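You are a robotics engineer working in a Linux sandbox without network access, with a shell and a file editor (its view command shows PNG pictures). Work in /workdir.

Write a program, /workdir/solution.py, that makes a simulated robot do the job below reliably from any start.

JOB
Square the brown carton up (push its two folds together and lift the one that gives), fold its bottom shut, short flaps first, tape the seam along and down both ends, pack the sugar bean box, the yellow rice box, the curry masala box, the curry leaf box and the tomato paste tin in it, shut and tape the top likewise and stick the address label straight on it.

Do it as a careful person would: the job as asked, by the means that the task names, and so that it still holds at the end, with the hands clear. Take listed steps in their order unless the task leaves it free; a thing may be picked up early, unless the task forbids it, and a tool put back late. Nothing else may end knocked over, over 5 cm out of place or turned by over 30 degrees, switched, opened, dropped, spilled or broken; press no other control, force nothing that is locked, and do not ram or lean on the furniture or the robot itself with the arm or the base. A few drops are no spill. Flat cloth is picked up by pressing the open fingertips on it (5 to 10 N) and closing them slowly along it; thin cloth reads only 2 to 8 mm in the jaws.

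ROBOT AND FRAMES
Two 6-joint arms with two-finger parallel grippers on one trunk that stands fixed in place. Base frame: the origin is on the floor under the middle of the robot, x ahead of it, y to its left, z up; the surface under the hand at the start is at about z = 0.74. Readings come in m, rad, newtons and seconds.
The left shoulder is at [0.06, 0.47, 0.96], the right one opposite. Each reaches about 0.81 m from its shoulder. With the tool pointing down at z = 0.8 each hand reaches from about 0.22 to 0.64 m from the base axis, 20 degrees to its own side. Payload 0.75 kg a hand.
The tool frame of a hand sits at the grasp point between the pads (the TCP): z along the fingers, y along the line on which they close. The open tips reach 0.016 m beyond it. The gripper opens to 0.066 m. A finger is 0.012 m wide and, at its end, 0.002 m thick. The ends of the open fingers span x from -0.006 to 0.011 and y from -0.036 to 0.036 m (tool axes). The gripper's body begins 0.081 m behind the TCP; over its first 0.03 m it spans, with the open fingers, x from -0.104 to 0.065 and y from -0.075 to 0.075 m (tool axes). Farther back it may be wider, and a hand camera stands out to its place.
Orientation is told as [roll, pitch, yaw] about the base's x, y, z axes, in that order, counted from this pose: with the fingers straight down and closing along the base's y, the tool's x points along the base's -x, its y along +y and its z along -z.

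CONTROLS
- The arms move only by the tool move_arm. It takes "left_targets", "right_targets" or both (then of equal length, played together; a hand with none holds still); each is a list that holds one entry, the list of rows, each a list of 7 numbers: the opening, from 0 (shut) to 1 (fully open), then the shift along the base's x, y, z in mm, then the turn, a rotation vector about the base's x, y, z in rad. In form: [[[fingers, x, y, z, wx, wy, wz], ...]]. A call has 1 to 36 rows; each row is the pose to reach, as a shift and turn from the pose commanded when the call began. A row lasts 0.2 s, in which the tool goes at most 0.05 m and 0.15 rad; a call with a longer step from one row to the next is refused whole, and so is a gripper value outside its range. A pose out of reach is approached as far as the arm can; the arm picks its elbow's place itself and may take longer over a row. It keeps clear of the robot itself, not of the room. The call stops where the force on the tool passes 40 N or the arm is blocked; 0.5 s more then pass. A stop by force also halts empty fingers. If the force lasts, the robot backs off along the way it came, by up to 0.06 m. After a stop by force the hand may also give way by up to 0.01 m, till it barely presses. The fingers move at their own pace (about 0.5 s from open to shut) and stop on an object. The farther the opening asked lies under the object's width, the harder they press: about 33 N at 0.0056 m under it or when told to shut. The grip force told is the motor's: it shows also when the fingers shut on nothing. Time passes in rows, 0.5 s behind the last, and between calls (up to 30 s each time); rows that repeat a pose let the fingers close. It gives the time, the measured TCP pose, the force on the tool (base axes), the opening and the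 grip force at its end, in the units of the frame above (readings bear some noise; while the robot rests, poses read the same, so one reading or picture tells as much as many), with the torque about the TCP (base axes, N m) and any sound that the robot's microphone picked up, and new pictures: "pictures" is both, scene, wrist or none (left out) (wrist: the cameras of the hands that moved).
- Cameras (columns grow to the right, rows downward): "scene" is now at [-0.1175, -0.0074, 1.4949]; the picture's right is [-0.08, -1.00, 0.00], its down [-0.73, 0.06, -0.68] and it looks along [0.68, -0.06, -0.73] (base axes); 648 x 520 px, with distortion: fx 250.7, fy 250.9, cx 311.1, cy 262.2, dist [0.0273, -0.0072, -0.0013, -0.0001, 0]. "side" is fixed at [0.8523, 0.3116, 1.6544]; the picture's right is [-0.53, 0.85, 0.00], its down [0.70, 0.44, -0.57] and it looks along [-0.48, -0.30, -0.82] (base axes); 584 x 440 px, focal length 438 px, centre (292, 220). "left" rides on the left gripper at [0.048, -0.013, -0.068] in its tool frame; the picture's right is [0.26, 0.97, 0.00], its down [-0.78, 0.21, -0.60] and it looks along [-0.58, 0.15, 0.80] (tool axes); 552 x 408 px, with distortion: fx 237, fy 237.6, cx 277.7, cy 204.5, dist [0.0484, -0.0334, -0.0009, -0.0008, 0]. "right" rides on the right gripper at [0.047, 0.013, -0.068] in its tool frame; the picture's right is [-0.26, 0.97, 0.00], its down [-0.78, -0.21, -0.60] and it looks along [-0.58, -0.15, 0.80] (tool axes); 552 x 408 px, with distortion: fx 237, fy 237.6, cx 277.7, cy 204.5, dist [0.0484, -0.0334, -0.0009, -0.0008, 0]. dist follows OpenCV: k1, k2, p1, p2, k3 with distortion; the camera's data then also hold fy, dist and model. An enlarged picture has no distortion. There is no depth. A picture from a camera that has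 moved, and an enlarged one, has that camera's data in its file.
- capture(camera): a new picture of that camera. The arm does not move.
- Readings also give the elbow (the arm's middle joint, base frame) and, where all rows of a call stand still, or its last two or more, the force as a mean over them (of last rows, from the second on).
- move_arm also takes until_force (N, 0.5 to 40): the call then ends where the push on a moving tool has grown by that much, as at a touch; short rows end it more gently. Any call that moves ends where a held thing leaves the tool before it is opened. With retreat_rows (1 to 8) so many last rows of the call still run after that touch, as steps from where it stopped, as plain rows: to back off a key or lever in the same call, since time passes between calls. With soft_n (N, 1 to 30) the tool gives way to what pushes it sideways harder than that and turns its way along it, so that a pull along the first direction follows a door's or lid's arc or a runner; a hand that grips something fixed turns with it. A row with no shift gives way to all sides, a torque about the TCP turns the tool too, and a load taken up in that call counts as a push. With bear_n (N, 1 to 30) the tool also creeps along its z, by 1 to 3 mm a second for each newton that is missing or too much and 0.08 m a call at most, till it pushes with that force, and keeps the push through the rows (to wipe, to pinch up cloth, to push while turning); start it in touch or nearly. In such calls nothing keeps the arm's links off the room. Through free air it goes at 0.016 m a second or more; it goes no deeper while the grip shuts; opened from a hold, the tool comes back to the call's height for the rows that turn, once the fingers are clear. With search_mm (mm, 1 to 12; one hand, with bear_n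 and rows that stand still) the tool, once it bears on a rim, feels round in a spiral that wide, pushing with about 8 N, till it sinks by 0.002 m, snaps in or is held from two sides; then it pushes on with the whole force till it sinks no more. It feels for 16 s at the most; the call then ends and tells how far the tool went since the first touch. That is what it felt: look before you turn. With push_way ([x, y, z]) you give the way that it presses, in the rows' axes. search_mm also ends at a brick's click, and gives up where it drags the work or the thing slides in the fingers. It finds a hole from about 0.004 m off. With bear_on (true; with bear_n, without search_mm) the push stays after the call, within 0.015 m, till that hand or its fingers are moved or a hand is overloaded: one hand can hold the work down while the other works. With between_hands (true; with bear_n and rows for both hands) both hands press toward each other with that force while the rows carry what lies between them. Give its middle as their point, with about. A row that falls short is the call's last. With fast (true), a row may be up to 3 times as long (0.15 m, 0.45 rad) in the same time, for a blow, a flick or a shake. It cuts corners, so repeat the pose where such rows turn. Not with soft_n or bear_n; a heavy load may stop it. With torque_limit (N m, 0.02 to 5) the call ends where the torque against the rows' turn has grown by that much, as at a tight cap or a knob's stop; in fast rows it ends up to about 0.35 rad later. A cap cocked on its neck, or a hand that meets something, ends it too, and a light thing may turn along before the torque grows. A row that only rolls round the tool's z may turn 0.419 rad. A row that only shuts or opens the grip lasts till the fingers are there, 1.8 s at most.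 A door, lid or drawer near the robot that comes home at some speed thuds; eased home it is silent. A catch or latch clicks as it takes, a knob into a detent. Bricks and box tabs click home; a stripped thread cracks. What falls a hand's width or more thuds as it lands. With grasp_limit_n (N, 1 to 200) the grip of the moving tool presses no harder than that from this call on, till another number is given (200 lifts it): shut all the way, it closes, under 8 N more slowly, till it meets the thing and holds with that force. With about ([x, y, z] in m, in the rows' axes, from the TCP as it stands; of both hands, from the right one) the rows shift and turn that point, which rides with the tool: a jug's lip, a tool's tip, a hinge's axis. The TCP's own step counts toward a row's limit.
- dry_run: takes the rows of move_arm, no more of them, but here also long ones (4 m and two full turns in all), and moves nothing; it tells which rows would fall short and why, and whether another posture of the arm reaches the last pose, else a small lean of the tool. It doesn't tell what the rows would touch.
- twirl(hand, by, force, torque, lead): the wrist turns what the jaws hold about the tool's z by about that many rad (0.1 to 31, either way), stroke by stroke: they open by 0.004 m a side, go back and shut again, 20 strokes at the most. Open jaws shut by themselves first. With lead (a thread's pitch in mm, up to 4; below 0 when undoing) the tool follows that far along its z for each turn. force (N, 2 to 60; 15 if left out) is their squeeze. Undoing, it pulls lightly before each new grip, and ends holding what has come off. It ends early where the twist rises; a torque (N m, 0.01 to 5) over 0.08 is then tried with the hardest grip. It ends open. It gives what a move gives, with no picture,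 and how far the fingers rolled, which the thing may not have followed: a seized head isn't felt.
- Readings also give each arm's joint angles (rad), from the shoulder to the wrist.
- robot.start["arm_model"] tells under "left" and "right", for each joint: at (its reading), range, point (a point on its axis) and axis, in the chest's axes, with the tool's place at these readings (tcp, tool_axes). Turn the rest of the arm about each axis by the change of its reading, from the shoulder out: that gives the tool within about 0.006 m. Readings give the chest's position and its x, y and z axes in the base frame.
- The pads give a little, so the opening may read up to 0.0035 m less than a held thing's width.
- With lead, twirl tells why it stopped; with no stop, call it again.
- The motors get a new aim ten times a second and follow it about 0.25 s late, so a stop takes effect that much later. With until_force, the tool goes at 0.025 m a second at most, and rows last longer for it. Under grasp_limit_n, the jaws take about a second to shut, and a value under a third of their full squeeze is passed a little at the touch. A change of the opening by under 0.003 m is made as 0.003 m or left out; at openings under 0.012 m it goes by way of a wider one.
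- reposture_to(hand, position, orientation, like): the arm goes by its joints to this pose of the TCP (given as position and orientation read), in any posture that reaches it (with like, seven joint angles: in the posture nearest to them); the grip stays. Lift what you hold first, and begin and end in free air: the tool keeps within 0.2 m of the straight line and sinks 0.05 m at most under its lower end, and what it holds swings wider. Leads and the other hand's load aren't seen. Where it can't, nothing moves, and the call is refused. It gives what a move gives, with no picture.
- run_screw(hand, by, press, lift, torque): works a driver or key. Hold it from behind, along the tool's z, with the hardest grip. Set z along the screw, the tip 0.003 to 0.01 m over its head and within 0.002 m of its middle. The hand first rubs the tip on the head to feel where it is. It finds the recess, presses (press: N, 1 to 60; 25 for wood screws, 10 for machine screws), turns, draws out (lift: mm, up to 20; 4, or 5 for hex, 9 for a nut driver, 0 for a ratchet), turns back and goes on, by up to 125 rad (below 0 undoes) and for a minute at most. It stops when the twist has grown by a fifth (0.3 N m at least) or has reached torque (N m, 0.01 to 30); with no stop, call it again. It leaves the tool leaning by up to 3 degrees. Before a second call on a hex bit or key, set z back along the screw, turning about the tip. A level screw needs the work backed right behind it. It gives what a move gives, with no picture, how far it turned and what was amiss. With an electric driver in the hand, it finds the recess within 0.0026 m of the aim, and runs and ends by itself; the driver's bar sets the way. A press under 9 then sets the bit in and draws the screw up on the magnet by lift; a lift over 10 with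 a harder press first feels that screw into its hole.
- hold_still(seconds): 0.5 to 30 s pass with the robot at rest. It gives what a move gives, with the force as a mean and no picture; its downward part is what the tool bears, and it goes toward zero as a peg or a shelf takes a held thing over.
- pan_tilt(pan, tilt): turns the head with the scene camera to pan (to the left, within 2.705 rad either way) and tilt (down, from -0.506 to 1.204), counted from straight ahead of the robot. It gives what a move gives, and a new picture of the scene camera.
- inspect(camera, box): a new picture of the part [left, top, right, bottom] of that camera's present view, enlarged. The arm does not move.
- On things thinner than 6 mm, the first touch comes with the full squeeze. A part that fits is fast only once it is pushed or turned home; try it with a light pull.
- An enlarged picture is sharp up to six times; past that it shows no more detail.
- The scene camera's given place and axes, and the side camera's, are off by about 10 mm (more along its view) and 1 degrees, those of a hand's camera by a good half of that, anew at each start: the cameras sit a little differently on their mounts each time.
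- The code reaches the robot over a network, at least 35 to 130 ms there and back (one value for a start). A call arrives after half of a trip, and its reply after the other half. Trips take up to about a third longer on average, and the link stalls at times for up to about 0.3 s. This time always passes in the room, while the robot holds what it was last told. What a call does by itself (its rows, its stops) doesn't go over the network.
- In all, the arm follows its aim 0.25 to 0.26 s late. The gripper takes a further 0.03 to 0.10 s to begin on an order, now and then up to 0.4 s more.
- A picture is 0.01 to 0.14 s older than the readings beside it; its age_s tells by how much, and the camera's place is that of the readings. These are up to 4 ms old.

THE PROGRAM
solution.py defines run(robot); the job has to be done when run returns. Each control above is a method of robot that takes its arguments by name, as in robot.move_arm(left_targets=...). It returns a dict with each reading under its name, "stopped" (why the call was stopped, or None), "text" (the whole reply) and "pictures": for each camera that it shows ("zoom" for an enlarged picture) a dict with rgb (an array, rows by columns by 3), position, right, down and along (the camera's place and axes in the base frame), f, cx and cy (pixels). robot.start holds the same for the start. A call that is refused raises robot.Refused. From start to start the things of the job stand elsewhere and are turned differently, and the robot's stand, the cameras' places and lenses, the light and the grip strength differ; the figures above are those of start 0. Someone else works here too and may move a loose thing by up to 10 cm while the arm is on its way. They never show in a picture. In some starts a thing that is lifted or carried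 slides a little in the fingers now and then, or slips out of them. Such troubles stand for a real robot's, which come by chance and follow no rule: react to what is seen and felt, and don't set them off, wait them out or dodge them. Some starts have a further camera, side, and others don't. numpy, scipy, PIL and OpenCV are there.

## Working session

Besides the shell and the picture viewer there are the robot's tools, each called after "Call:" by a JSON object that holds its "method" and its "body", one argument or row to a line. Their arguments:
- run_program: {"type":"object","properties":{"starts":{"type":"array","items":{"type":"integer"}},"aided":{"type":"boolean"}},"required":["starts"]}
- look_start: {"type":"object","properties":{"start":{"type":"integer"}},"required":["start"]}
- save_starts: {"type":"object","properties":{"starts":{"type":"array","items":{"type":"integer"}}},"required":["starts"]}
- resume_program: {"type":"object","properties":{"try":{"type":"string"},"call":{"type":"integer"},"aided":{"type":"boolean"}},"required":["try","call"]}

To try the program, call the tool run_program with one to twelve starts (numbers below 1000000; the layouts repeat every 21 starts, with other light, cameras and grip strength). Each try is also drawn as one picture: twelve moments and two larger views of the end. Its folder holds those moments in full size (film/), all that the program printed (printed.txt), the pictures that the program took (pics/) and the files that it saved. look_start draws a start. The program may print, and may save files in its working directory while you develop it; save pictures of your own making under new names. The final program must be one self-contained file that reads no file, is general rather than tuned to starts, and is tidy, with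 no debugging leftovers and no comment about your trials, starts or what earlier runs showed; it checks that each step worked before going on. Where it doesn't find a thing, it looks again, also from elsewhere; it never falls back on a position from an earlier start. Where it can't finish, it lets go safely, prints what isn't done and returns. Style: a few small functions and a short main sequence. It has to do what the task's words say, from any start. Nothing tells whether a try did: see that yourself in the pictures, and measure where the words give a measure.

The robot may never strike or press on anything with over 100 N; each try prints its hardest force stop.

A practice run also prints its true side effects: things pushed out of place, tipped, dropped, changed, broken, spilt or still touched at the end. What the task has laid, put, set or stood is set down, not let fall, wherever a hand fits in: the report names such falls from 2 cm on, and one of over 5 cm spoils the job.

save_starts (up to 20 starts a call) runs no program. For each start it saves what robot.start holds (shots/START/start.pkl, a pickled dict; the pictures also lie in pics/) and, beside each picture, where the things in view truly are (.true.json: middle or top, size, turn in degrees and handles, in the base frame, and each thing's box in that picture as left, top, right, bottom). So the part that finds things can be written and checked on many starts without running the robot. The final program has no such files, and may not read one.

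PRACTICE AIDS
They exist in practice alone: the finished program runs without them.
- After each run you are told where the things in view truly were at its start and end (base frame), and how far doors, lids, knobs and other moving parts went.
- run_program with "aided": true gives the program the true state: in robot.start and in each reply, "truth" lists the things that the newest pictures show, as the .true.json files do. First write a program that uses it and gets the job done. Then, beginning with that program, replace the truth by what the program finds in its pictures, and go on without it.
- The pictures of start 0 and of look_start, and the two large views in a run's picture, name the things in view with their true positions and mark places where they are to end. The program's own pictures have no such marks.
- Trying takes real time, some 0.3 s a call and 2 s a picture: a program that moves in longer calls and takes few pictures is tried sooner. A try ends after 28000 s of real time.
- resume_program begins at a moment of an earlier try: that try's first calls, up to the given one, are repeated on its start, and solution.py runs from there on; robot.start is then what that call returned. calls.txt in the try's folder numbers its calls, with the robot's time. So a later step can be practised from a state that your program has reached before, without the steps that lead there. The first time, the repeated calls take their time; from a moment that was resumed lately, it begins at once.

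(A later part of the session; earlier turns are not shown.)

```bash
cd /workdir && cat src/b_vision.py
```

```text
# ---------------------------------------------------------------- pictures

class View:
    """An undistorted picture and the pose of its camera."""

    def __init__(self, picture):
        self.f, self.centre = picture['f'], vec(picture['cx'], picture['cy'])
        self.position = vec(*picture['position'])
        self.axes = np.column_stack([picture['right'], picture['down'], picture['along']])
        self.rgb = np.float32(picture['rgb'])
        self.size = vec(*self.rgb.shape[1::-1])
        if 'dist' in picture:
            cx, cy = self.centre - 0.5
            lens, ideal = (vec([self.f, 0, cx], [0, fy, cy], [0, 0, 1]) for fy in (picture.get('fy', self.f), self.f))
            self.rgb = cv2.undistort(self.rgb, lens, vec(*picture['dist']), None, ideal)

    def balance(self, white):
        """Hue, saturation and brightness, with the given colour as grey of brightness 1, and where the robot shows."""
        smooth = cv2.GaussianBlur(self.rgb, (0, 0), 0.8) / np.float32(white)
        self.hue, self.saturation, self.value = cv2.split(cv2.cvtColor(smooth, cv2.COLOR_RGB2HSV))
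        on_stand = self.on_level(np.indices(self.value.shape[::-1]).T, STAND[-1, 2])[..., 0] < STAND[-1, 0] + 0.02
        self.robot = (self.saturation < 0.25) & (self.value < np.where(on_stand, 0.75, 0.47))
        return self

    def placed(self, position, axes):
        view = copy.copy(self)
        view.position, view.axes = position, axes
        return view

    def project(self, points):
        d = (points - self.position) @ self.axes
        return self.centre + self.f * d[..., :2] / np.maximum(d[..., 2:], 0.01)

    def on_level(self, pixels, z):
        xy = (np.asarray(pixels, float) - self.centre) / self.f
        ray = xy @ self.axes[:, :2].T + self.axes[:, 2]
        return self.position + ray * (z - self.position[2]) / np.minimum(ray[..., 2:], -0.01)

    def scale(self, point):
        """Pixels to the metre at a point."""
        return self.f / max((point - self.position) @ self.axes[:, 2], 0.03)

    def shows(self, pixels, border=3):
        return ((pixels > border) & (pixels < self.size - border)).all(-1)

    def colour(self, hue, within, saturation, most=1.0, value=0.2):
        return ((np.abs(wrap(self.hue - hue, 360)) < within) & (self.saturation > saturation)
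                & (self.saturation <= most) & (self.value > value))


def sample(image, pixels):
    grid = np.float32(pixels).reshape(-1, pixels.shape[-2], 2) - np.float32(0.5)
    values = cv2.remap(np.float32(image), grid[..., 0], grid[..., 1], cv2.INTER_LINEAR)
    return values.reshape(pixels.shape[:-1] + image.shape[2:])


def table_grid(step):
    x, y = np.meshgrid(np.arange(0.1, 0.76, step), np.arange(-0.7, 0.7, step), indexing='ij')
    return np.stack([x, y, np.full_like(x, TABLE)], -1)


def table_colour(views):
    grid = table_grid(0.01)[20:52, 20:125].reshape(-1, 3)
    c = np.concatenate([sample(v.rgb, v.project(grid))[v.shows(v.project(grid))] for v in views]) + 1
    grey = c[np.ptp(c, axis=1) < 0.3 * c.max(1)]
    return np.median(grey[grey.max(1) >= np.percentile(grey.max(1), 30)], 0)


def morph(mask, operation, pixels):
    size = 2 * max(int(round(pixels / 2)), 1) + 1
    return cv2.morphologyEx(np.uint8(mask), operation, cv2.getStructuringElement(cv2.MORPH_ELLIPSE, (size, size)))


def blobs(mask):
    """Outlines of the mask's patches, the largest first."""
    found = cv2.findContours(np.uint8(mask), cv2.RETR_EXTERNAL, cv2.CHAIN_APPROX_NONE)[0]
    return sorted(found, key=cv2.contourArea, reverse=True)


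def hull(pixels):
    return cv2.convexHull(np.float32(pixels).clip(-9999, 9999))[:, 0]


def painted(view, parts):
    mask = np.zeros(view.rgb.shape[:2], np.uint8)
    for part in parts:
        cv2.fillConvexPoly(mask, np.int32(16 * hull(view.project(part)) - 8), 1, shift=4)
    return mask


def outline(view, parts):
    """Points on the outline of a shape made of convex parts, as weights of its corners, and their outward normals."""
    pixels = view.project(np.concatenate(parts))
    edges, first = [], 0
    for part in parts:
        ring = first + cv2.convexHull(np.float32(pixels[first:first + len(part)]), returnPoints=False).ravel()
        edges += zip(ring, np.roll(ring, -1))
        first += len(part)
    step = np.clip(np.ptp(pixels, axis=0).max() / 50, 1.5, 7)
    weights, normals = [], []
    for i, j in edges:
        d = pixels[j] - pixels[i]
        count = min(int(round(norm(d) / step)), 200)
        for t in (np.arange(count) + 0.5) / max(count, 1):
            weights.append(np.bincount([i, j], [1 - t, t], len(pixels)))
            normals.append(unit([d[1], -d[0]]))
    weights, normals = np.reshape(weights, (-1, len(pixels))), np.reshape(normals, (-1, 2))
    at = view.project(weights @ np.concatenate(parts))
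    free = view.shows(at) & (sample(painted(view, parts), at[:, None] + [[3], [8]] * normals[:, None]) < 0.1).all(1)
    return weights[free], normals[free]


def match(view, mask, parts, reach):
    """For points of the shape's outline, the nearest edge of the mask; also how many points are not hidden."""
    weights, normals = outline(view, parts)
    if len(weights) == 0:
        return weights, normals, normals, 0
    corners = np.concatenate(parts)
    at = view.project(weights @ corners)
    span = max(int(reach * view.scale(corners.mean(0))), 3)
    steps = np.arange(-span, span + 1.0)
    line = at[:, None] + steps[:, None] * normals[:, None]
    inside = sample(mask, line) > 0.5
    hidden = (sample(morph(view.robot, cv2.MORPH_DILATE, 6), line) > 0) | ~view.shows(line)
    cost = np.where(inside[:, :-1] & ~inside[:, 1:] & ~hidden[:, 1:], np.abs(steps[:-1] + 0.5), np.inf)
    i = np.flatnonzero(np.isfinite(cost.min(1)))
    if len(i) == 0:
        return weights[i], normals[i], normals[i], np.sum(~hidden[:, span])
    edge = line[i, cost.argmin(1)[i]]
    near = np.arange(-2.5, 4)
    change = (np.diff(sample(view.rgb, edge[:, None] + near[:, None] * normals[i, None]), axis=1) ** 2).sum(2) + 1
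    edge = edge + normals[i] * (change @ (near[:-1] + 0.5) / change.sum(1))[:, None]
    return weights[i], normals[i], edge, np.sum(~hidden[:, span])


def fit(views, masks, shape, guess, spread, reaches=(0.03, 0.015, 0.008, 0.004), place=None):
    """Numbers for which the shape's outline lies on the edges of the masks, and the share of it that does.

    With place, the numbers also set the cameras' poses."""
    x = guess = vec(*guess)
    seen = place or (lambda _: views)

    def misses(x):
        corners = np.concatenate(shape(x))
        return np.concatenate([((v.project(weights @ corners) - edge) * normals).sum(1) / s
                               for v, s, (weights, normals, edge, _) in zip(seen(x), scales, matches)])

    for reach in reaches:
        scales = [v.scale(np.concatenate(shape(x)).mean(0)) for v in seen(x)]
        matches = [match(v, mask, shape(x), reach) for v, mask in zip(seen(x), masks)]
        for _ in range(4):
            miss = misses(x)
            slope = np.column_stack([(misses(x + 1e-3 * d) - miss) / 1e-3 for d in np.diag(spread)])
            weight = 1 / (1 + (miss / (reach / 4)) ** 2) / (reach / 2) ** 2
            x = x - spread * np.linalg.solve(slope.T * weight @ slope + np.eye(len(x)),
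                                             slope.T * weight @ miss + (x - guess) / spread)
    return x, np.sum(np.abs(misses(x)) < reaches[-1] / 2) / max(sum(m[3] for m in matches), 30)


def agreement(view, mask, parts):
    """How much more of the mask lies just inside the shape's outline than just outside it."""
    model, scale, seen = painted(view, parts), view.scale(np.concatenate(parts).mean(0)), ~view.robot
    cv2.drawContours(model, blobs(model), -1, 1, cv2.FILLED)
    inside, outside = ((morph(model, way, 0.04 * scale) != morph(model, way, 0.008 * scale)) & seen
                       for way in (cv2.MORPH_ERODE, cv2.MORPH_DILATE))
    return mask[inside].sum() / (inside.sum() + 1) - mask[outside].sum() / (outside.sum() + 1)


# ---------------------------------------------------------------- shapes

def block(xs, ys, zs):
    return vec(*[(x, y, z) for x in xs for y in ys for z in zs])


def drum(x, y, radius, zs):
    return vec(*[vec(x, y, z) + radius * heading(a) for a in np.arange(24) * np.pi / 12 for z in zs])


def lattice(*spans, step=0.013):
    return block(*[np.linspace(a, b, int((b - a) / step) + 2) for a, b in spans])


def on_table(parts, pose):
    """The parts of a shape at a pose (x, y, yaw) on the table."""
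    return [part @ about_z(pose[2]).T + vec(pose[0], pose[1], TABLE) for part in parts]


def solid(size, pose, floor=0.0):
    return on_table([block((-size[0] / 2, size[0] / 2), (-size[1] / 2, size[1] / 2), (floor, floor + size[2]))], pose)[0]


def card_mask(view):
    return morph(view.colour(33, 11, 0.24, 0.58, 0.3), cv2.MORPH_CLOSE, view.f / 45)


STAND = block((-0.3, 0.17), (-0.7, 0.7), (0.6, 0.83))
LENGTH, WIDTH, WALL, FLAP, CARD = 0.24, 0.17, 0.10, 0.085, 0.0035
LYING, STANDING, ON_END = np.column_stack([X, Z, -Y]), np.eye(3), np.column_stack([Z, Y, -X])
OPEN, SHUT = np.zeros(4), np.full(4, np.pi / 2)


def carton(pose, stance, walls=np.pi / 2, upper=OPEN, lower=OPEN):
    """The carton's twelve panels; the flaps' angles go round from the end that its yaw points to."""
    a, b = LENGTH / 2 * X, WIDTH / 2 * heading(walls)
    corners = [a - b, a + b, b - a, -a - b, a - b]
    parts = []
    for k, (p, q) in enumerate(zip(corners, corners[1:])):
        along, half = unit(q - p), norm(q - p) / 2
        out = vec(along[1], -along[0], 0)
        parts.append((p + q) / 2 + block((-half, half), (0, CARD), (-WALL / 2, WALL / 2)) @ [along, out, Z])
        for up, angle in ((Z, upper[k]), (-Z, lower[k])):
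            c, s = np.cos(angle), np.sin(angle)
            flap = block((0.003 - half, half - 0.003), (0, CARD), (0, FLAP)) @ [along, c * out + s * up, c * up - s * out]
            parts.append((p + q) / 2 + up * (0.0512 if k % 2 else 0.048) + flap)
    parts = np.array(parts) @ stance.T
    return on_table(parts - parts[..., 2].min() * Z, pose)


def flat(x):
    return carton(x, LYING, np.radians(2))


def tube(x):
    return carton(x, LYING)


def upturned(x):
    """Standing on its top flaps; x[3] is the angle of the short bottom flaps, x[4] that of the long ones."""
    return carton(x, STANDING, upper=x[[3, 4, 3, 4]])


def on_end(x):
    return carton(x, ON_END, upper=SHUT)


def opened(x):
    """Upright and open; x[3] and x[4] are the angles of the long top flaps."""
    return carton(x, STANDING, upper=vec(0, x[3], 0, x[4]), lower=SHUT)


def closing(x):
    """Upright; x[3] is the angle of the short top flaps, x[4] that of the long ones."""
    return carton(x, STANDING, upper=x[[3, 4, 3, 4]], lower=SHUT)


def find_flat(view):
    """Pose of the flat carton: the best place for its rectangle on a plan of the table."""
    grid = table_grid(0.005)
    plan = sample(card_mask(view), view.project(grid))
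    x, y = np.meshgrid(*[np.arange(-52, 53) * 0.005] * 2, indexing='ij')
    best = (0,)
    for yaw in np.radians(np.arange(-180, 0, 3)):
        c, s = heading(yaw)[:2]
        cover = cv2.filter2D(plan, -1, np.float32((np.abs(c * x + s * y) < 0.206) & (np.abs(c * y - s * x) < 0.136)),
                             borderType=cv2.BORDER_CONSTANT)
        best = max(best, (cover.max(), *grid.reshape(-1, 3)[cover.argmax(), :2], yaw))
    return vec(*best[1:])


class Thing:
    """A loose thing, known by its size and main colour."""

    def __init__(self, name, size, colour, bridge=0.026):
        self.name, self.size, self.colour, self.bridge = name, vec(*size), colour, bridge
        self.round = size[0] == size[1]

    def shape(self, pose, view, floor=0.0):
        """The coloured part: a whole box, or the side of a tin that faces the camera."""
        length, width, height = self.size
        if not self.round:
            return [solid(self.size, pose, floor)]
        to = view.position[:2] - pose[:2]
        angles = np.linspace(-0.95, 0.95, 9) * np.arccos(min(width / 2 / norm(to), 0.9))
        return on_table([vec(*[0.49 * width * heading(a) + (floor + z) * Z for a in pair for z in (0.003, height - 0.003)])
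                         for pair in zip(angles, angles[1:])], (*pose[:2], np.arctan2(to[1], to[0])))

    def mask(self, view, at):
        """Its colour, with the print on it bridged; in a close view, thin stray edges are cleared first."""
        mask, scale = view.colour(*self.colour), view.scale(at)
        if scale > 1500:
            mask = morph(mask, cv2.MORPH_OPEN, 0.002 * scale)
        return morph(morph(mask, cv2.MORPH_CLOSE, self.bridge * scale), cv2.MORPH_OPEN, 0.002 * scale)

    def track(self, view, pose, floor=0.0):
        """Its pose (x, y, yaw) if it lies about where it is expected, else None."""
        mask, expected = self.mask(view, vec(*pose[:2], TABLE + floor)), painted(view, self.shape(pose, view, floor))
        if not self.round:
            patches = [cv2.fillConvexPoly(np.zeros_like(mask), np.int32(hull(blob)), 1) for blob in blobs(mask)[:12]]
            mask = max(patches, key=lambda patch: np.sum(patch & expected), default=mask)
        pose, support = fit([view], [mask], lambda x: self.shape(x, view, floor), pose, vec(0.02, 0.02, 0.3), (0.012, 0.008, 0.005))
        self.dbg = support  #D
        return pose if support > 0.45 else None

    def has_top(self, view, pose):
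        """Whether its top shows where it should: the bare lid of a tin, or a box's white stripe."""
        length, width, height = self.size
        pixels = view.project(on_table([lattice((-0.35 * length, 0.35 * length), (-0.35 * width, 0.35 * width),
                                                (height, height), step=0.004)], pose)[0])
        bare = (sample(view.saturation, pixels) < 0.3) & view.shows(pixels)
        return bare.mean() > 0.9 if self.round else np.mean(bare & (sample(view.value, pixels) > 1)) > 0.1

    def candidates(self, view, near, within, floor=0.0):
        """Poses of the patches of its colour that have its outline, the likeliest first."""
        near = vec(*near[:2], TABLE + floor + self.size[2] / 2)
        found = []
        for blob in blobs(self.mask(view, near))[:12]:
            ring = hull(blob + 0.5)
            middle = view.on_level((ring.min(0) + ring.max(0)) / 2, near[2])
            if not 0.1 < middle[0] < 0.76 or norm(middle - near) > within or not view.shows(ring, 1).all():
                continue
            likeness = []
            for yaw in np.radians(np.arange(0, 10 if self.round else 180, 10)):
                model = hull(view.project(np.concatenate(self.shape(vec(*middle[:2], yaw), view, floor))))
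                shift = (ring.min(0) + ring.max(0) - model.min(0) - model.max(0)) / 2
                common = cv2.intersectConvexConvex(ring, model + shift)[0]
                likeness.append((common / (cv2.contourArea(ring) + cv2.contourArea(model) - common),
                                 *view.on_level(view.project(middle) + shift, near[2])[:2], yaw))
            found.append(max(likeness))
        poses = (self.track(view, vec(*pose), floor) for score, *pose in sorted(found, reverse=True)
                 if score > (0.45 if self.round else 0.6))
        return (pose for pose in poses if pose is not None)

    def find(self, view, near):
        """Its pose on the table, or None."""
        return next((pose for pose in self.candidates(view, near, 0.35) if self.has_top(view, pose)), None)


RED, TAPE = (2, 11, 0.4), (28, 11, 0.58)
SUGAR = Thing('sugar bean box', (0.11, 0.056, 0.042), RED)
RICE = Thing('yellow rice box', (0.11, 0.056, 0.042), (220, 28, 0.2))
MASALA = Thing('curry masala box', (0.085, 0.05, 0.03), (24, 11, 0.62))
LEAF = Thing('curry leaf box', (0.08, 0.046, 0.028), (110, 38, 0.22))
TIN = Thing('tomato paste tin', (0.054, 0.054, 0.038), RED, bridge=0.012)
GOODS = (SUGAR, RICE, MASALA, LEAF, TIN)
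HANDLE = Thing('tape gun', (0.128, 0.019, 0.03), RED, bridge=0)
GUN_LEVEL = 0.029
GUN_RED = [block((-0.064, 0.064), (-0.0093, 0.0093), (-0.0147, 0.0147)), drum(0.124, 0.027, 0.0372, (0.024,))]
LABEL = Thing('address label', (0.114, 0.076, 0.001), (0, 181, -1, 0.25, 1.3), bridge=0.012)
FEEDER_TOP = 0.0745


def track_gun(view, pose):
    """Pose of the lying tape gun near a guess, and the share of its red parts' outline that is found."""
    parts = [part + GUN_LEVEL * Z for part in GUN_RED]
    return fit([view], [view.colour(*RED)], lambda x: on_table(parts, x), pose, vec(0.02, 0.02, 0.2), (0.02, 0.01, 0.005, 0.004))


def find_gun(view, near):
    """Pose of the lying tape gun and the side that is up (1: the red hub of its roll, -1: its plate), or None."""
    def share(pose, side, radius, colour):
        pixels = view.project(on_table([drum(0.124, 0.027 * side, radius, (0.053,))], pose)[0])
        return sample(view.colour(*colour), pixels).mean()

    for handle in HANDLE.candidates(view, near, 0.35, GUN_LEVEL - 0.015):
        poses = [vec(*handle[:2], wrap(handle[2] + about)) for about in (0, np.pi)]
        for pose, support in (track_gun(view, pose) for pose in poses):
            if support > 0.5 and share(pose, 1, 0.028, RED) > 0.7:
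                return pose, 1
        for pose in poses:
            if share(pose, -1, 0.046, TAPE) > 0.25 and 0.1 < share(pose, -1, 0.03, RED) < 0.6:
                return pose, -1
    return None


def find_label(view, near):
    """Pose of the label on its feeder, heading away from its free end, or None."""
    pose = next(LABEL.candidates(view, near, 0.3, FEEDER_TOP), None)
    return None if pose is None else vec(*pose[:2], wrap(pose[2], np.pi))
```

View /workdir/runs/086_start66/fit174.png

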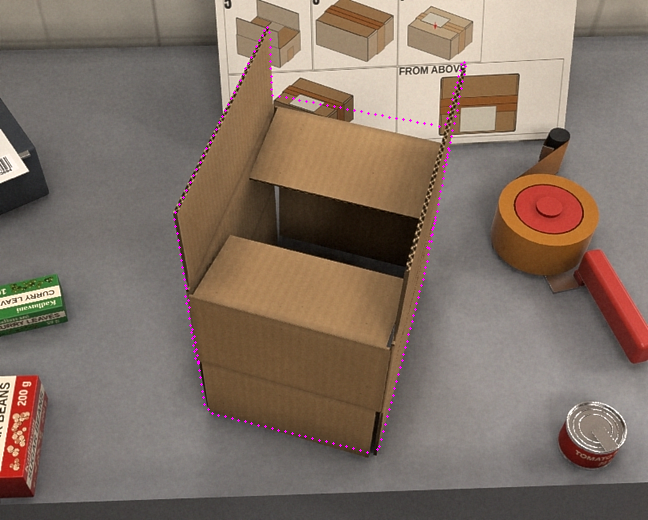

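```bash
cd /workdir && for n in 41 48; do echo "=== $n"; awk '/checkpoint .* folding the short/{f=1} f' runs/086_start$n/log.txt | cut -c1-200 | head -52; done
```

```text
=== 41
checkpoint 198 folding the short bottom flaps 320 cpu 40
see upturned [ 0.3883 -0.053 ] [160.1  93.2  -1.7] 1.26 (-0.4, -0.07, -0.07)
[199]  fbf=-46 ftf=0 kbf=-1 kw=92 lbf=96 rbf=97 rw=88 ([0.357, -0.129, 0.876], -20.0, 90)
[204] held fbf=-50 kbf=0 ktf=1 kw=92 lbf=89 lw=88 rbf=91 rw=88 ([0.33, -0.204, 0.876], -19.0, 86)
[204]  l p[ 0.403 -0.009  0.938] dp[-1  1 -4] dR[ 0.2  0.2 -0.2] f[ 2 -1  2] w0.0 q[0.8 0.7 1.1 0.7 1.2 1.8]
[204]  r p[ 0.372 -0.096  0.939] dp[-1  0 -2] dR[-0.2  0.2  0.3] f[1 1 4] w0.0 q[0.8 0.2 1.9 0.6 0.5 2.2]
see upturned [ 0.3318 -0.1405] [140.4  90.   75.8] 0 (-0.4, -0.07, -0.07)
see upturned [ 0.3843 -0.0622] [160.6  82.9  85.7] 1.46 
[212]  fbf=-46 ftf=1 kbf=0 lbf=89 lw=88 rbf=91 rw=88 ([0.332, -0.196, 0.876], -19.0, 90)
[216] hold l p[ 0.305 -0.036  0.938] dp[ 1 -2 10] dR[-1.  -0.7 -0.1] f[-1 -4 19] w0.0657 q[ 1.2  0.6  1.1 -0.2  1.2 -2.2]
gun lies [ 0.3787 -0.4681  0.5728] 1 home [ 0.3787 -0.468   0.5729]
gun at hand [ 0.3787 -0.4681  0.5728] [ 0.3783 -0.4673  0.5639] 0.68
[222] gun [[0.444, -0.404, 0.769], 34.0, 0]
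[226] pinch r p[ 0.414 -0.446  0.761] dp[ 2  0 -2] dR[-0.3  0.  -0. ] f[-4 -2  4] w0.022 q[-0.2  0.5  2.5 -0.9 -0.6 -2.9]
gun [ 2.7  0.2 -1.6] [-0.  -2.2 -0.1] 0.38
gun [ 0.4 -0.1 -1.9] [-0.   0.9 -0.1] 0.66
  234 (-0.016, -0.04, 3.0) [-1.  1.  1.] [-10.  11.   0.]  [ 0.2 -0.   0.1]
  235 (0.016, -0.04, 3.0, 0.004) [-22.  -3.   2.] [-13.   9.   0.]  [ 0.4 -2.6  0.2]
  236 (0.016, -0.012, 3.0, 0.004) [-21.  -3.  -2.] [  2.  -9. -10.]  [ 0.6 -2.3  0.3]
  237 (0.009, 0.001, 5.0) [-5. -1.  5.] [-1. -1. -8.]  [-0.  -0.6 -0.3]
  238 (0.014, 0.007, 8.0) [-13.  -5.  -1.] [-12.  11.   0.]  [ 0.3 -1.  -0.8]
  239 (0.014, 0.012, 8.0) [-13.  -5.  -1.] [  3. -11. -10.]  [ 0.6 -1.4 -0.9]
  240 (0.014, 0.017, 8.0) [-12.  -5.  -3.] [  3. -10. -12.]  [ 0.8 -1.2 -0.7]
  241 (0.014, 0.022, 8.0) [-12.  -5.  -2.] [  4.  -9. -11.]  [ 0.8 -1.3 -0.6]
[249] gun [[0.447, -0.404, 0.771], 33.0, 3]
[249] down r p[ 0.414 -0.446  0.761] dp[ 2 -1  2] dR[-0.  -0.8 -0. ] f[ 4  0 -5] w0.0217 q[-0.3  0.5  2.5 -1.  -0.8 -3. ]
[252] TROUBLE the roller did not get over the edge tape_shut:1648 start_tape:1588 climb_edge:1573
[252]  l p[0.332 0.42  1.049] dp[ 2  0 -1] dR[ 0.  -0.1 -0.2] f[2 0 0] w0.0657 q[ 0.2 -0.3  1.9 -0.   1.5  0.2]
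[252]  r p[ 0.331 -0.421  1.044] dp[ 1 -1 -6] dR[-0.3  1.   0.2] f[ 1  0 -4] w0.0528 q[ 0.2 -0.3  1.9 -0.   1.5  0.2]
[253]  fbf=-46 kbf=-2 kw=92 lbf=88 lw=88 rbf=90 rw=88 ([0.321, -0.073, 0.876], -42.0, 90)
see upturned [ 0.3779 -0.0175] [137.7  90.3  -4.6] 1.46 
[254]  fbf=-46 kbf=-2 kw=92 lbf=88 lw=88 rbf=90 rw=88 ([0.321, -0.073, 0.876], -42.0, 90)
[254] TROUBLE the left hand cannot reach [0.47 0.08 0.93] tape_shut:1644 fold_long:1334 see_at_work:1704 carry_by_walls:1686 reach:395
[254]  l p[0.332 0.42  1.049] dp[ 2  0 -1] dR[ 0.  -0.1 -0.2] f[2 0 0] w0.0657 q[ 0.2 -0.3  1.9 -0.   1.5  0.2]
[254]  r p[ 0.331 -0.421  1.044] dp[ 1 -1 -6] dR[-0.3  1.   0.2] f[ 1  0 -4] w0.0528 q[ 0.2 -0.3  1.9 -0.   1.5  0.2]
[255]  fbf=-46 kbf=-2 kw=92 lbf=88 lw=88 rbf=90 rw=88 ([0.321, -0.073, 0.876], -42.0, 90)
see upturned [ 0.3773 -0.0175] [137.6  92.9  -4.9] 1.48 
[256]  fbf=-46 kbf=-2 kw=92 lbf=88 lw=88 rbf=90 rw=88 ([0.321, -0.073, 0.876], -42.0, 90)
[256] TROUBLE the left hand cannot reach [0.47 0.08 0.93] tape_shut:1644 fold_long:1334 see_at_work:1704 carry_by_walls:1686 reach:395
[256]  l p[0.332 0.42  1.049] dp[ 2  0 -1] dR[ 0.  -0.1 -0.2] f[2 0 0] w0.0657 q[ 0.2 -0.3  1.9 -0.   1.5  0.2]
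[256]  r p[ 0.331 -0.421  1.044] dp[ 1 -1 -6] dR[-0.3  1.   0.2] f[ 1  0 -4] w0.0528 q[ 0.2 -0.3  1.9 -0.   1.5  0.2]
[257]  fbf=-46 kbf=-2 kw=92 lbf=88 lw=88 rbf=90 rw=88 ([0.321, -0.073, 0.876], -42.0, 90)
FAILED shutting and taping the bottom the left hand cannot reach [0.47 0.08 0.93]
=== 48
checkpoint 158 folding the short bottom flaps 229 cpu 12
see upturned [ 0.3977 -0.0536] [159.7 103.9  -0.1] 1.68 
[159]  fbf=-0 ftf=0 kbf=-1 kw=92 lbf=99 rbf=100 rw=88 ([0.36, -0.133, 0.876], -21.0, 90)
[164] held fbf=86 ftf=1 kbf=84 kw=92 lbf=92 lw=88 rbf=91 rw=88 ([0.359, -0.132, 0.876], -21.0, 90)
[164]  l p[ 0.413 -0.014  0.948] dp[-1 -4  7] dR[-1.1 -0.   0.3] f[ 6 -7  7] w0.0 q[0.7 0.7 1.  0.7 1.2 1.8]
[164]  r p[ 0.383 -0.095  0.948] dp[2 2 7] dR[ 1.  -0.8 -0.3] f[0 3 8] w0.0 q[0.7 0.2 1.9 0.6 0.5 2.2]
see upturned [ 0.3971 -0.0525] [159.5  91.5  77.1] 1.59 
[169]  fbf=52 ftf=1 kbf=49 kw=92 lbf=92 lw=88 rbf=91 ([0.359, -0.132, 0.876], -21.0, 90)
[173] hold l p[ 0.319 -0.026  0.944] dp[ 1 -3 17] dR[-1.7 -1.1 -0.1] f[ 0 -4 20] w0.0651 q[ 1.2  0.6  1.1 -0.2  1.2 -2.3]
gun lies [ 0.4358 -0.5105  0.6137] 1 home [ 0.4357 -0.5104  0.6133]
gun at hand [ 0.4358 -0.5105  0.6137] [ 0.4359 -0.5105  0.6144] 0.9
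[179] gun [[0.496, -0.447, 0.769], 36.0, 0]
[183] pinch r p[ 0.469 -0.487  0.763] dp[1 0 0] dR[ 0.4 -0.   0.3] f[-2  0  4] w0.0217 q[-0.3  0.5  2.2 -1.3 -0.6 -2.6]
gun [0.4 0.6 2.7] [-0.1 -2.7 -0. ] 0.4
gun [1.  0.3 0.8] [ 0.1  0.9 -0.1] 0.75
[192]  STOP stopped in row 4 (right hand): the force on the tool passed its limit at 40 N (the readings are from after the stop); the commande
[193]  STOP stopped in row 7 (right hand): the arm was blocked; the commanded pose is now the measured one
[194]  STOP stopped in row 5 (right hand): the arm was blocked; the commanded pose is now the measured one
[195]  STOP stopped in row 7 (right hand): the arm was blocked; the commanded pose is now the measured one
[196]  STOP stopped in row 6 (right hand): the arm was blocked; the commanded pose is now the measured one
[203] TROUBLE stopped in row 4 (right hand): the force on the tool passed its limit at 40 N (the readings are from after the tape_shut:1648 start_tape:1586 roll:1554 to:1549
[203]  l p[0.332 0.419 1.047] dp[ 2 -1 -3] dR[ 0.2  0.6 -0.5] f[ 5 -2  2] w0.0658 q[ 0.2 -0.3  1.9 -0.   1.5  0.2]
[203]  r p[ 0.333 -0.418  1.048] dp[ 3  2 -2] dR[0.2 0.3 0.3] f[6 2 2] w0.0416 q[ 0.2 -0.3  1.9  0.   1.5  0.2]
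[204]  fbf=53 ftf=2 kbf=53 kw=92 lbf=92 lw=88 rbf=91 rw=88 ([0.353, -0.132, 0.876], -21.0, 90)
see upturned [ 0.3899 -0.0532] [159.7  95.3  55.3] 1.62 
[205]  fbf=53 ftf=2 kbf=53 kw=92 lbf=92 lw=88 rbf=91 rtf=-0 ([0.353, -0.132, 0.876], -21.0, 90)
[212] held fbf=89 ftf=1 kbf=87 ktf=1 kw=92 lbf=92 lw=88 rbf=91 ([0.353, -0.132, 0.876], -21.0, 90)
[212]  l p[ 0.403 -0.014  0.945] dp[-3 -4  4] dR[-0.9  0.2 -0.2] f[ 4 -6  5] w0.0 q[0.8 0.7 1.1 0.7 1.2 1.8]
[212]  r p[ 0.375 -0.095  0.945] dp[1 2 4] dR[ 0.7 -0.4 -0.3] f[0 3 8] w0.0 q[0.8 0.2 1.9 0.6 0.5 2.2]
see upturned [ 0.3904 -0.0522] [159.5  95.   54.6] 1.7 
[217]  fbf=53 ftf=1 kbf=53 kw=92 lbf=92 lw=88 rbf=91 rtf=-0 ([0.353, -0.131, 0.876], -21.0, 90)
[221] hold l p[ 0.311 -0.026  0.944] dp[ 0 -4 16] dR[-1.6 -1.1  0.3] f[-2 -3 21] w0.0651 q[ 1.2  0.6  1.1 -0.2  1.2 -2.2]
gun lies [ 0.6087 -0.0108 -1.3989] -1 home [ 0.4357 -0.5104  0.6133]
[236] TROUBLE the right hand cannot reach [0.57 0.   0.81] take:1486 bring:1450 turn_over:1443 lead_by_handle:1422 reach:395
[236]  l p[ 0.311 -0.026  0.944] dp[ 0 -4 16] dR[-1.8 -1.3  0.2] f[-3  1 18] w0.0655 q[ 1.2  0.6  1.2 -0.2  1.2 -2.2]
[236]  r p[ 0.33  -0.419  1.044] dp[ 0  1 -6] dR[-0.2  1.1 -0.3] f[ 1  0 -2] w0.0 q[ 0.2 -0.3  1.9 -0.   1.5  0.2]
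[237]  fbf=89 ftf=2 kbf=90 kw=92 lbf=91 ltf=0 lw=88 rbf=91 ([0.352, -0.134, 0.876], -21.0, 90)
gun lies [ 0.6111 -0.0228 -1.3991] -1 home [ 0.4357 -0.5104  0.6133]
[252] TROUBLE the right hand cannot reach [ 0.57 -0.01  0.81] take:1486 bring:1450 turn_over:1443 lead_by_handle:1422 reach:395
[252]  l p[ 0.311 -0.026  0.944] dp[ 0 -4 16] dR[-1.8 -1.3  0.1] f[-2  1 16] w0.0655 q[ 1.2  0.6  1.2 -0.2  1.2 -2.2]
[252]  r p[ 0.33  -0.42   1.044] dp[ 0  0 -6] dR[-0.3  0.8 -0.4] f[ 1  0 -2] w0.0 q[ 0.2 -0.3  1.9 -0.   1.5  0.2]
[253]  fbf=89 ftf=2 kbf=90 kw=92 lbf=91 ltf=0 lw=88 rbf=91 ([0.352, -0.134, 0.876], -21.0, 90)
gun lies [ 0.6099 -0.0214 -1.3951] -1 home [ 0.4357 -0.5104  0.6133]
[268] TROUBLE the right hand cannot reach [ 0.57 -0.01  0.81] take:1486 bring:1450 turn_over:1443 lead_by_handle:1422 reach:395
[268]  l p[ 0.311 -0.026  0.944] dp[ 0 -4 16] dR[-1.8 -1.3  0.1] f[-2  3 17] w0.0655 q[ 1.2  0.6  1.2 -0.2  1.2 -2.2]
[268]  r p[ 0.331 -0.419  1.044] dp[ 1  1 -6] dR[-0.3  0.6 -0.2] f[ 2  1 -1] w0.0 q[ 0.2 -0.3  1.9 -0.   1.5  0.2]
[269]  fbf=89 ftf=2 kbf=90 kw=92 lbf=91 ltf=0 lw=88 rbf=91 ([0.352, -0.134, 0.876], -21.0, 90)
[269] TROUBLE the right hand cannot reach [ 0.57 -0.01  0.81] tape_shut:1646
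[269]  l p[ 0.311 -0.026  0.944] dp[ 0 -4 16] dR[-1.8 -1.3  0.1] f[-2  3 17] w0.0655 q[ 1.2  0.6  1.2 -0.2  1.2 -2.2]
[269]  r p[ 0.331 -0.419  1.044] dp[ 1  1 -6] dR[-0.3  0.6 -0.2] f[ 2  1 -1] w0.0 q[ 0.2 -0.3  1.9 -0.   1.5  0.2]
[270]  fbf=89 ftf=2 kbf=90 kw=92 lbf=91 ltf=0 lw=88 rbf=91 ([0.352, -0.134, 0.876], -21.0, 90)
see upturned [ 0.3826 -0.0492] [159.5  95.   54.3] 1.67 
```

```bash
cd /workdir && ls runs/086_start41/*.png | tr '\n' ' ' ; ls runs/086_start48/*.png | tr '\n' ' '; sed -n '186,197p' runs/086_start48/calls.txt | cut -c1-250; sed -n '158,200p' runs/086_start41/log.txt | head -0;  awk '/checkpoint .* standing it up/{f=1} /checkpoint .* folding the short/{f=0} f' runs/086_start41/log.txt | cut -c1-200; cat mont.py
```

```text
runs/086_start41/film.png runs/086_start41/fit147.png runs/086_start41/fit148.png runs/086_start41/fit166.png runs/086_start41/fit167.png runs/086_start41/fit185.png runs/086_start41/fit186.png runs/086_start41/fit198.png runs/086_start41/fit199.png runs/086_start41/fit209.png runs/086_start41/fit212.png runs/086_start41/fit254.png runs/086_start41/fit256.png runs/086_start41/gun230.png runs/086_start41/gun233.png runs/086_start48/film.png runs/086_start48/fit107.png runs/086_start48/fit108.png runs/086_start48/fit126.png runs/086_start48/fit127.png runs/086_start48/fit145.png runs/086_start48/fit146.png runs/086_start48/fit158.png runs/086_start48/fit159.png runs/086_start48/fit169.png runs/086_start48/fit205.png runs/086_start48/fit217.png runs/086_start48/fit276.png runs/086_start48/fit287.png runs/086_start48/gun187.png runs/086_start48/gun191.png 186 287.6 s move_arm
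187 287.7 s inspect
188 290.2 s move_arm
189 291.1 s move_arm
190 292.1 s move_arm
191 292.2 s inspect
192 293.6 s move_arm
193 296.0 s move_arm
194 297.6 s move_arm
195 299.4 s move_arm
196 301.1 s move_arm
197 302.3 s move_arm
checkpoint 166 standing it up 246 cpu 12
see upturned [ 0.3131 -0.0272] [89.   0.3  2.1] 1.36 
[167]  kbf=-1 lbf=-1 ltf=-0 lw=87 rbf=-1 rtf=0 rw=87 ([0.227, -0.023, 0.872], -88.0, 89)
[179] pinch l p[0.311 0.095 0.991] dp[-4  1  1] dR[ 0.2 -0.  -0.1] f[ 6 -7  0] w0.0023 q[ 0.9  0.5  1.2  0.2  1.7 -2.3]
[179] pinch r p[ 0.312 -0.146  0.989] dp[ 1  3 -1] dR[-0.4 -0.2  0.5] f[-3 -3  0] w0.0027 q[ 1.   0.1  1.7 -0.3  1.2  1.1]
[180] carried l p[ 0.274 -0.013  0.993] dp[ 1 -3  3] dR[-0.8 -0.1 -0.1] f[ 4 -4 12] w0.0023 q[ 1.1  0.5  1.2  0.2  1.3 -0.9]
[180] carried r p[ 0.501 -0.095  0.996] dp[-1 -1  6] dR[ 0.1 -0.7  0.1] f[8 7 3] w0.0027 q[ 0.7  0.7  0.8  0.2  1.4 -0.6]
[180]  fbf=-46 kbf=-1 kw=91 lbf=1 lw=89 rbf=-1 rtf=0 rw=89 ([0.359, -0.134, 0.879], -19.0, 90)
see upturned [ 0.3891 -0.0521] [161.9  -0.7   1.4] 1.24 (-0.4, -0.07, -0.07)
[185]  fbf=-46 ftf=1 kbf=-1 kw=91 lbf=0 rbf=-0 rw=89 ([0.36, -0.134, 0.876], -19.0, 90)
checkpoint 185 turning it to the working place 274 cpu 18
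see upturned [ 0.3893 -0.0523] [162.   -0.8   1.3] 1.28 (-0.4, -0.07, -0.07)
[186]  fbf=-46 ftf=1 kbf=-1 kw=91 lbf=0 rbf=-0 rw=89 ([0.36, -0.134, 0.876], -19.0, 90)
[193] held kbf=-1 kw=93 lbf=144 ltf=-0 lw=87 rbf=147 rtf=0 rw=87 ([0.357, -0.127, 0.876], -19.0, 90)
[193]  l p[ 0.3   -0.019  0.904] dp[9 1 7] dR[-0.8 -1.1  0.4] f[  7 -10   3] w0.0 q[ 1.1  0.7  1.1 -0.1  1.3 -2.3]
[193]  r p[ 0.474 -0.074  0.897] dp[-8  8  0] dR[0.3 0.4 0.7] f[-12  -6   0] w0.0 q[ 0.8  0.8  0.9 -0.2  1.3  1.2]
see upturned [ 0.3879 -0.0529] [160.   90.7  -1.8] 1.24 (-0.4, -0.07, -0.07)
[198]  fbf=-46 ftf=0 kbf=-1 kw=92 lbf=96 rbf=97 rw=88 ([0.357, -0.129, 0.876], -20.0, 90)
import sys,glob,cv2,numpy as np,os
# mont.py run pattern cols width
run=sorted(glob.glob('/workdir/runs/*'),key=os.path.getmtime)[-1] if sys.argv[1]=='last' else glob.glob('/workdir/runs/'+sys.argv[1]+'*')[0]
fs=[]
for pat in sys.argv[2].split(','): fs+=sorted(glob.glob(run+'/'+(pat if '/' in pat else 'pics/'+pat)+('' if pat.endswith('g') else '*.png')))
cols=int(sys.argv[3]) if len(sys.argv)>3 else 3; W=int(sys.argv[4]) if len(sys.argv)>4 else 480; H=int(W*.78)
ims=[]
if os.path.exists('/workdir/tmp/m.png'): os.remove('/workdir/tmp/m.png')
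for f in fs:
    im=cv2.imread(f)
    if os.environ.get('UP') and os.path.exists(f[:-4]+'.json'):
        import json; c=json.load(open(f[:-4]+'.json')); c=c.get('camera',c) if isinstance(c.get('camera'),dict) else c
        a=np.degrees(np.arctan2(c['right'][2],-c['down'][2]))
        if abs(a)>8 and abs(c['along'][2])<.9: im=cv2.warpAffine(im,cv2.getRotationMatrix2D((im.shape[1]/2,im.shape[0]/2),a,1),im.shape[1::-1])
    k=min(W/im.shape[1],H/im.shape[0]); im=cv2.resize(im,None,fx=k,fy=k,interpolation=cv2.INTER_AREA)
    g=np.clip(110/max(im.mean(),1),1,1.8); im=np.clip(255*(im/255.)**(1/g**.8),0,255).astype(np.uint8)
    c=np.zeros((H,W,3),np.uint8); c[:im.shape[0],:im.shape[1]]=im[:H,:W]
    cv2.putText(c,os.path.basename(f)[:-4],(3,14),0,.5,(0,255,255),1); ims.append(c)
while len(ims)%cols: ims.append(np.zeros((H,W,3),np.uint8))
cv2.imwrite('/workdir/tmp/m.png',np.vstack([np.hstack(ims[i:i+cols]) for i in range(0,len(ims),cols)])); print(run,len(fs))
```

```bash
cd /workdir && python3 mont.py 086_start41 './fit167.png,./fit185.png,./fit199.png,./fit212.png,./gun233.png,./fit254.png' 3 480 && cp tmp/m.png tmp/m1.png && python3 mont.py 086_start48 './gun187.png,./gun191.png,./fit205.png' 3 560
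```

```text
/workdir/runs/086_start41 6
/workdir/runs/086_start48 3
```

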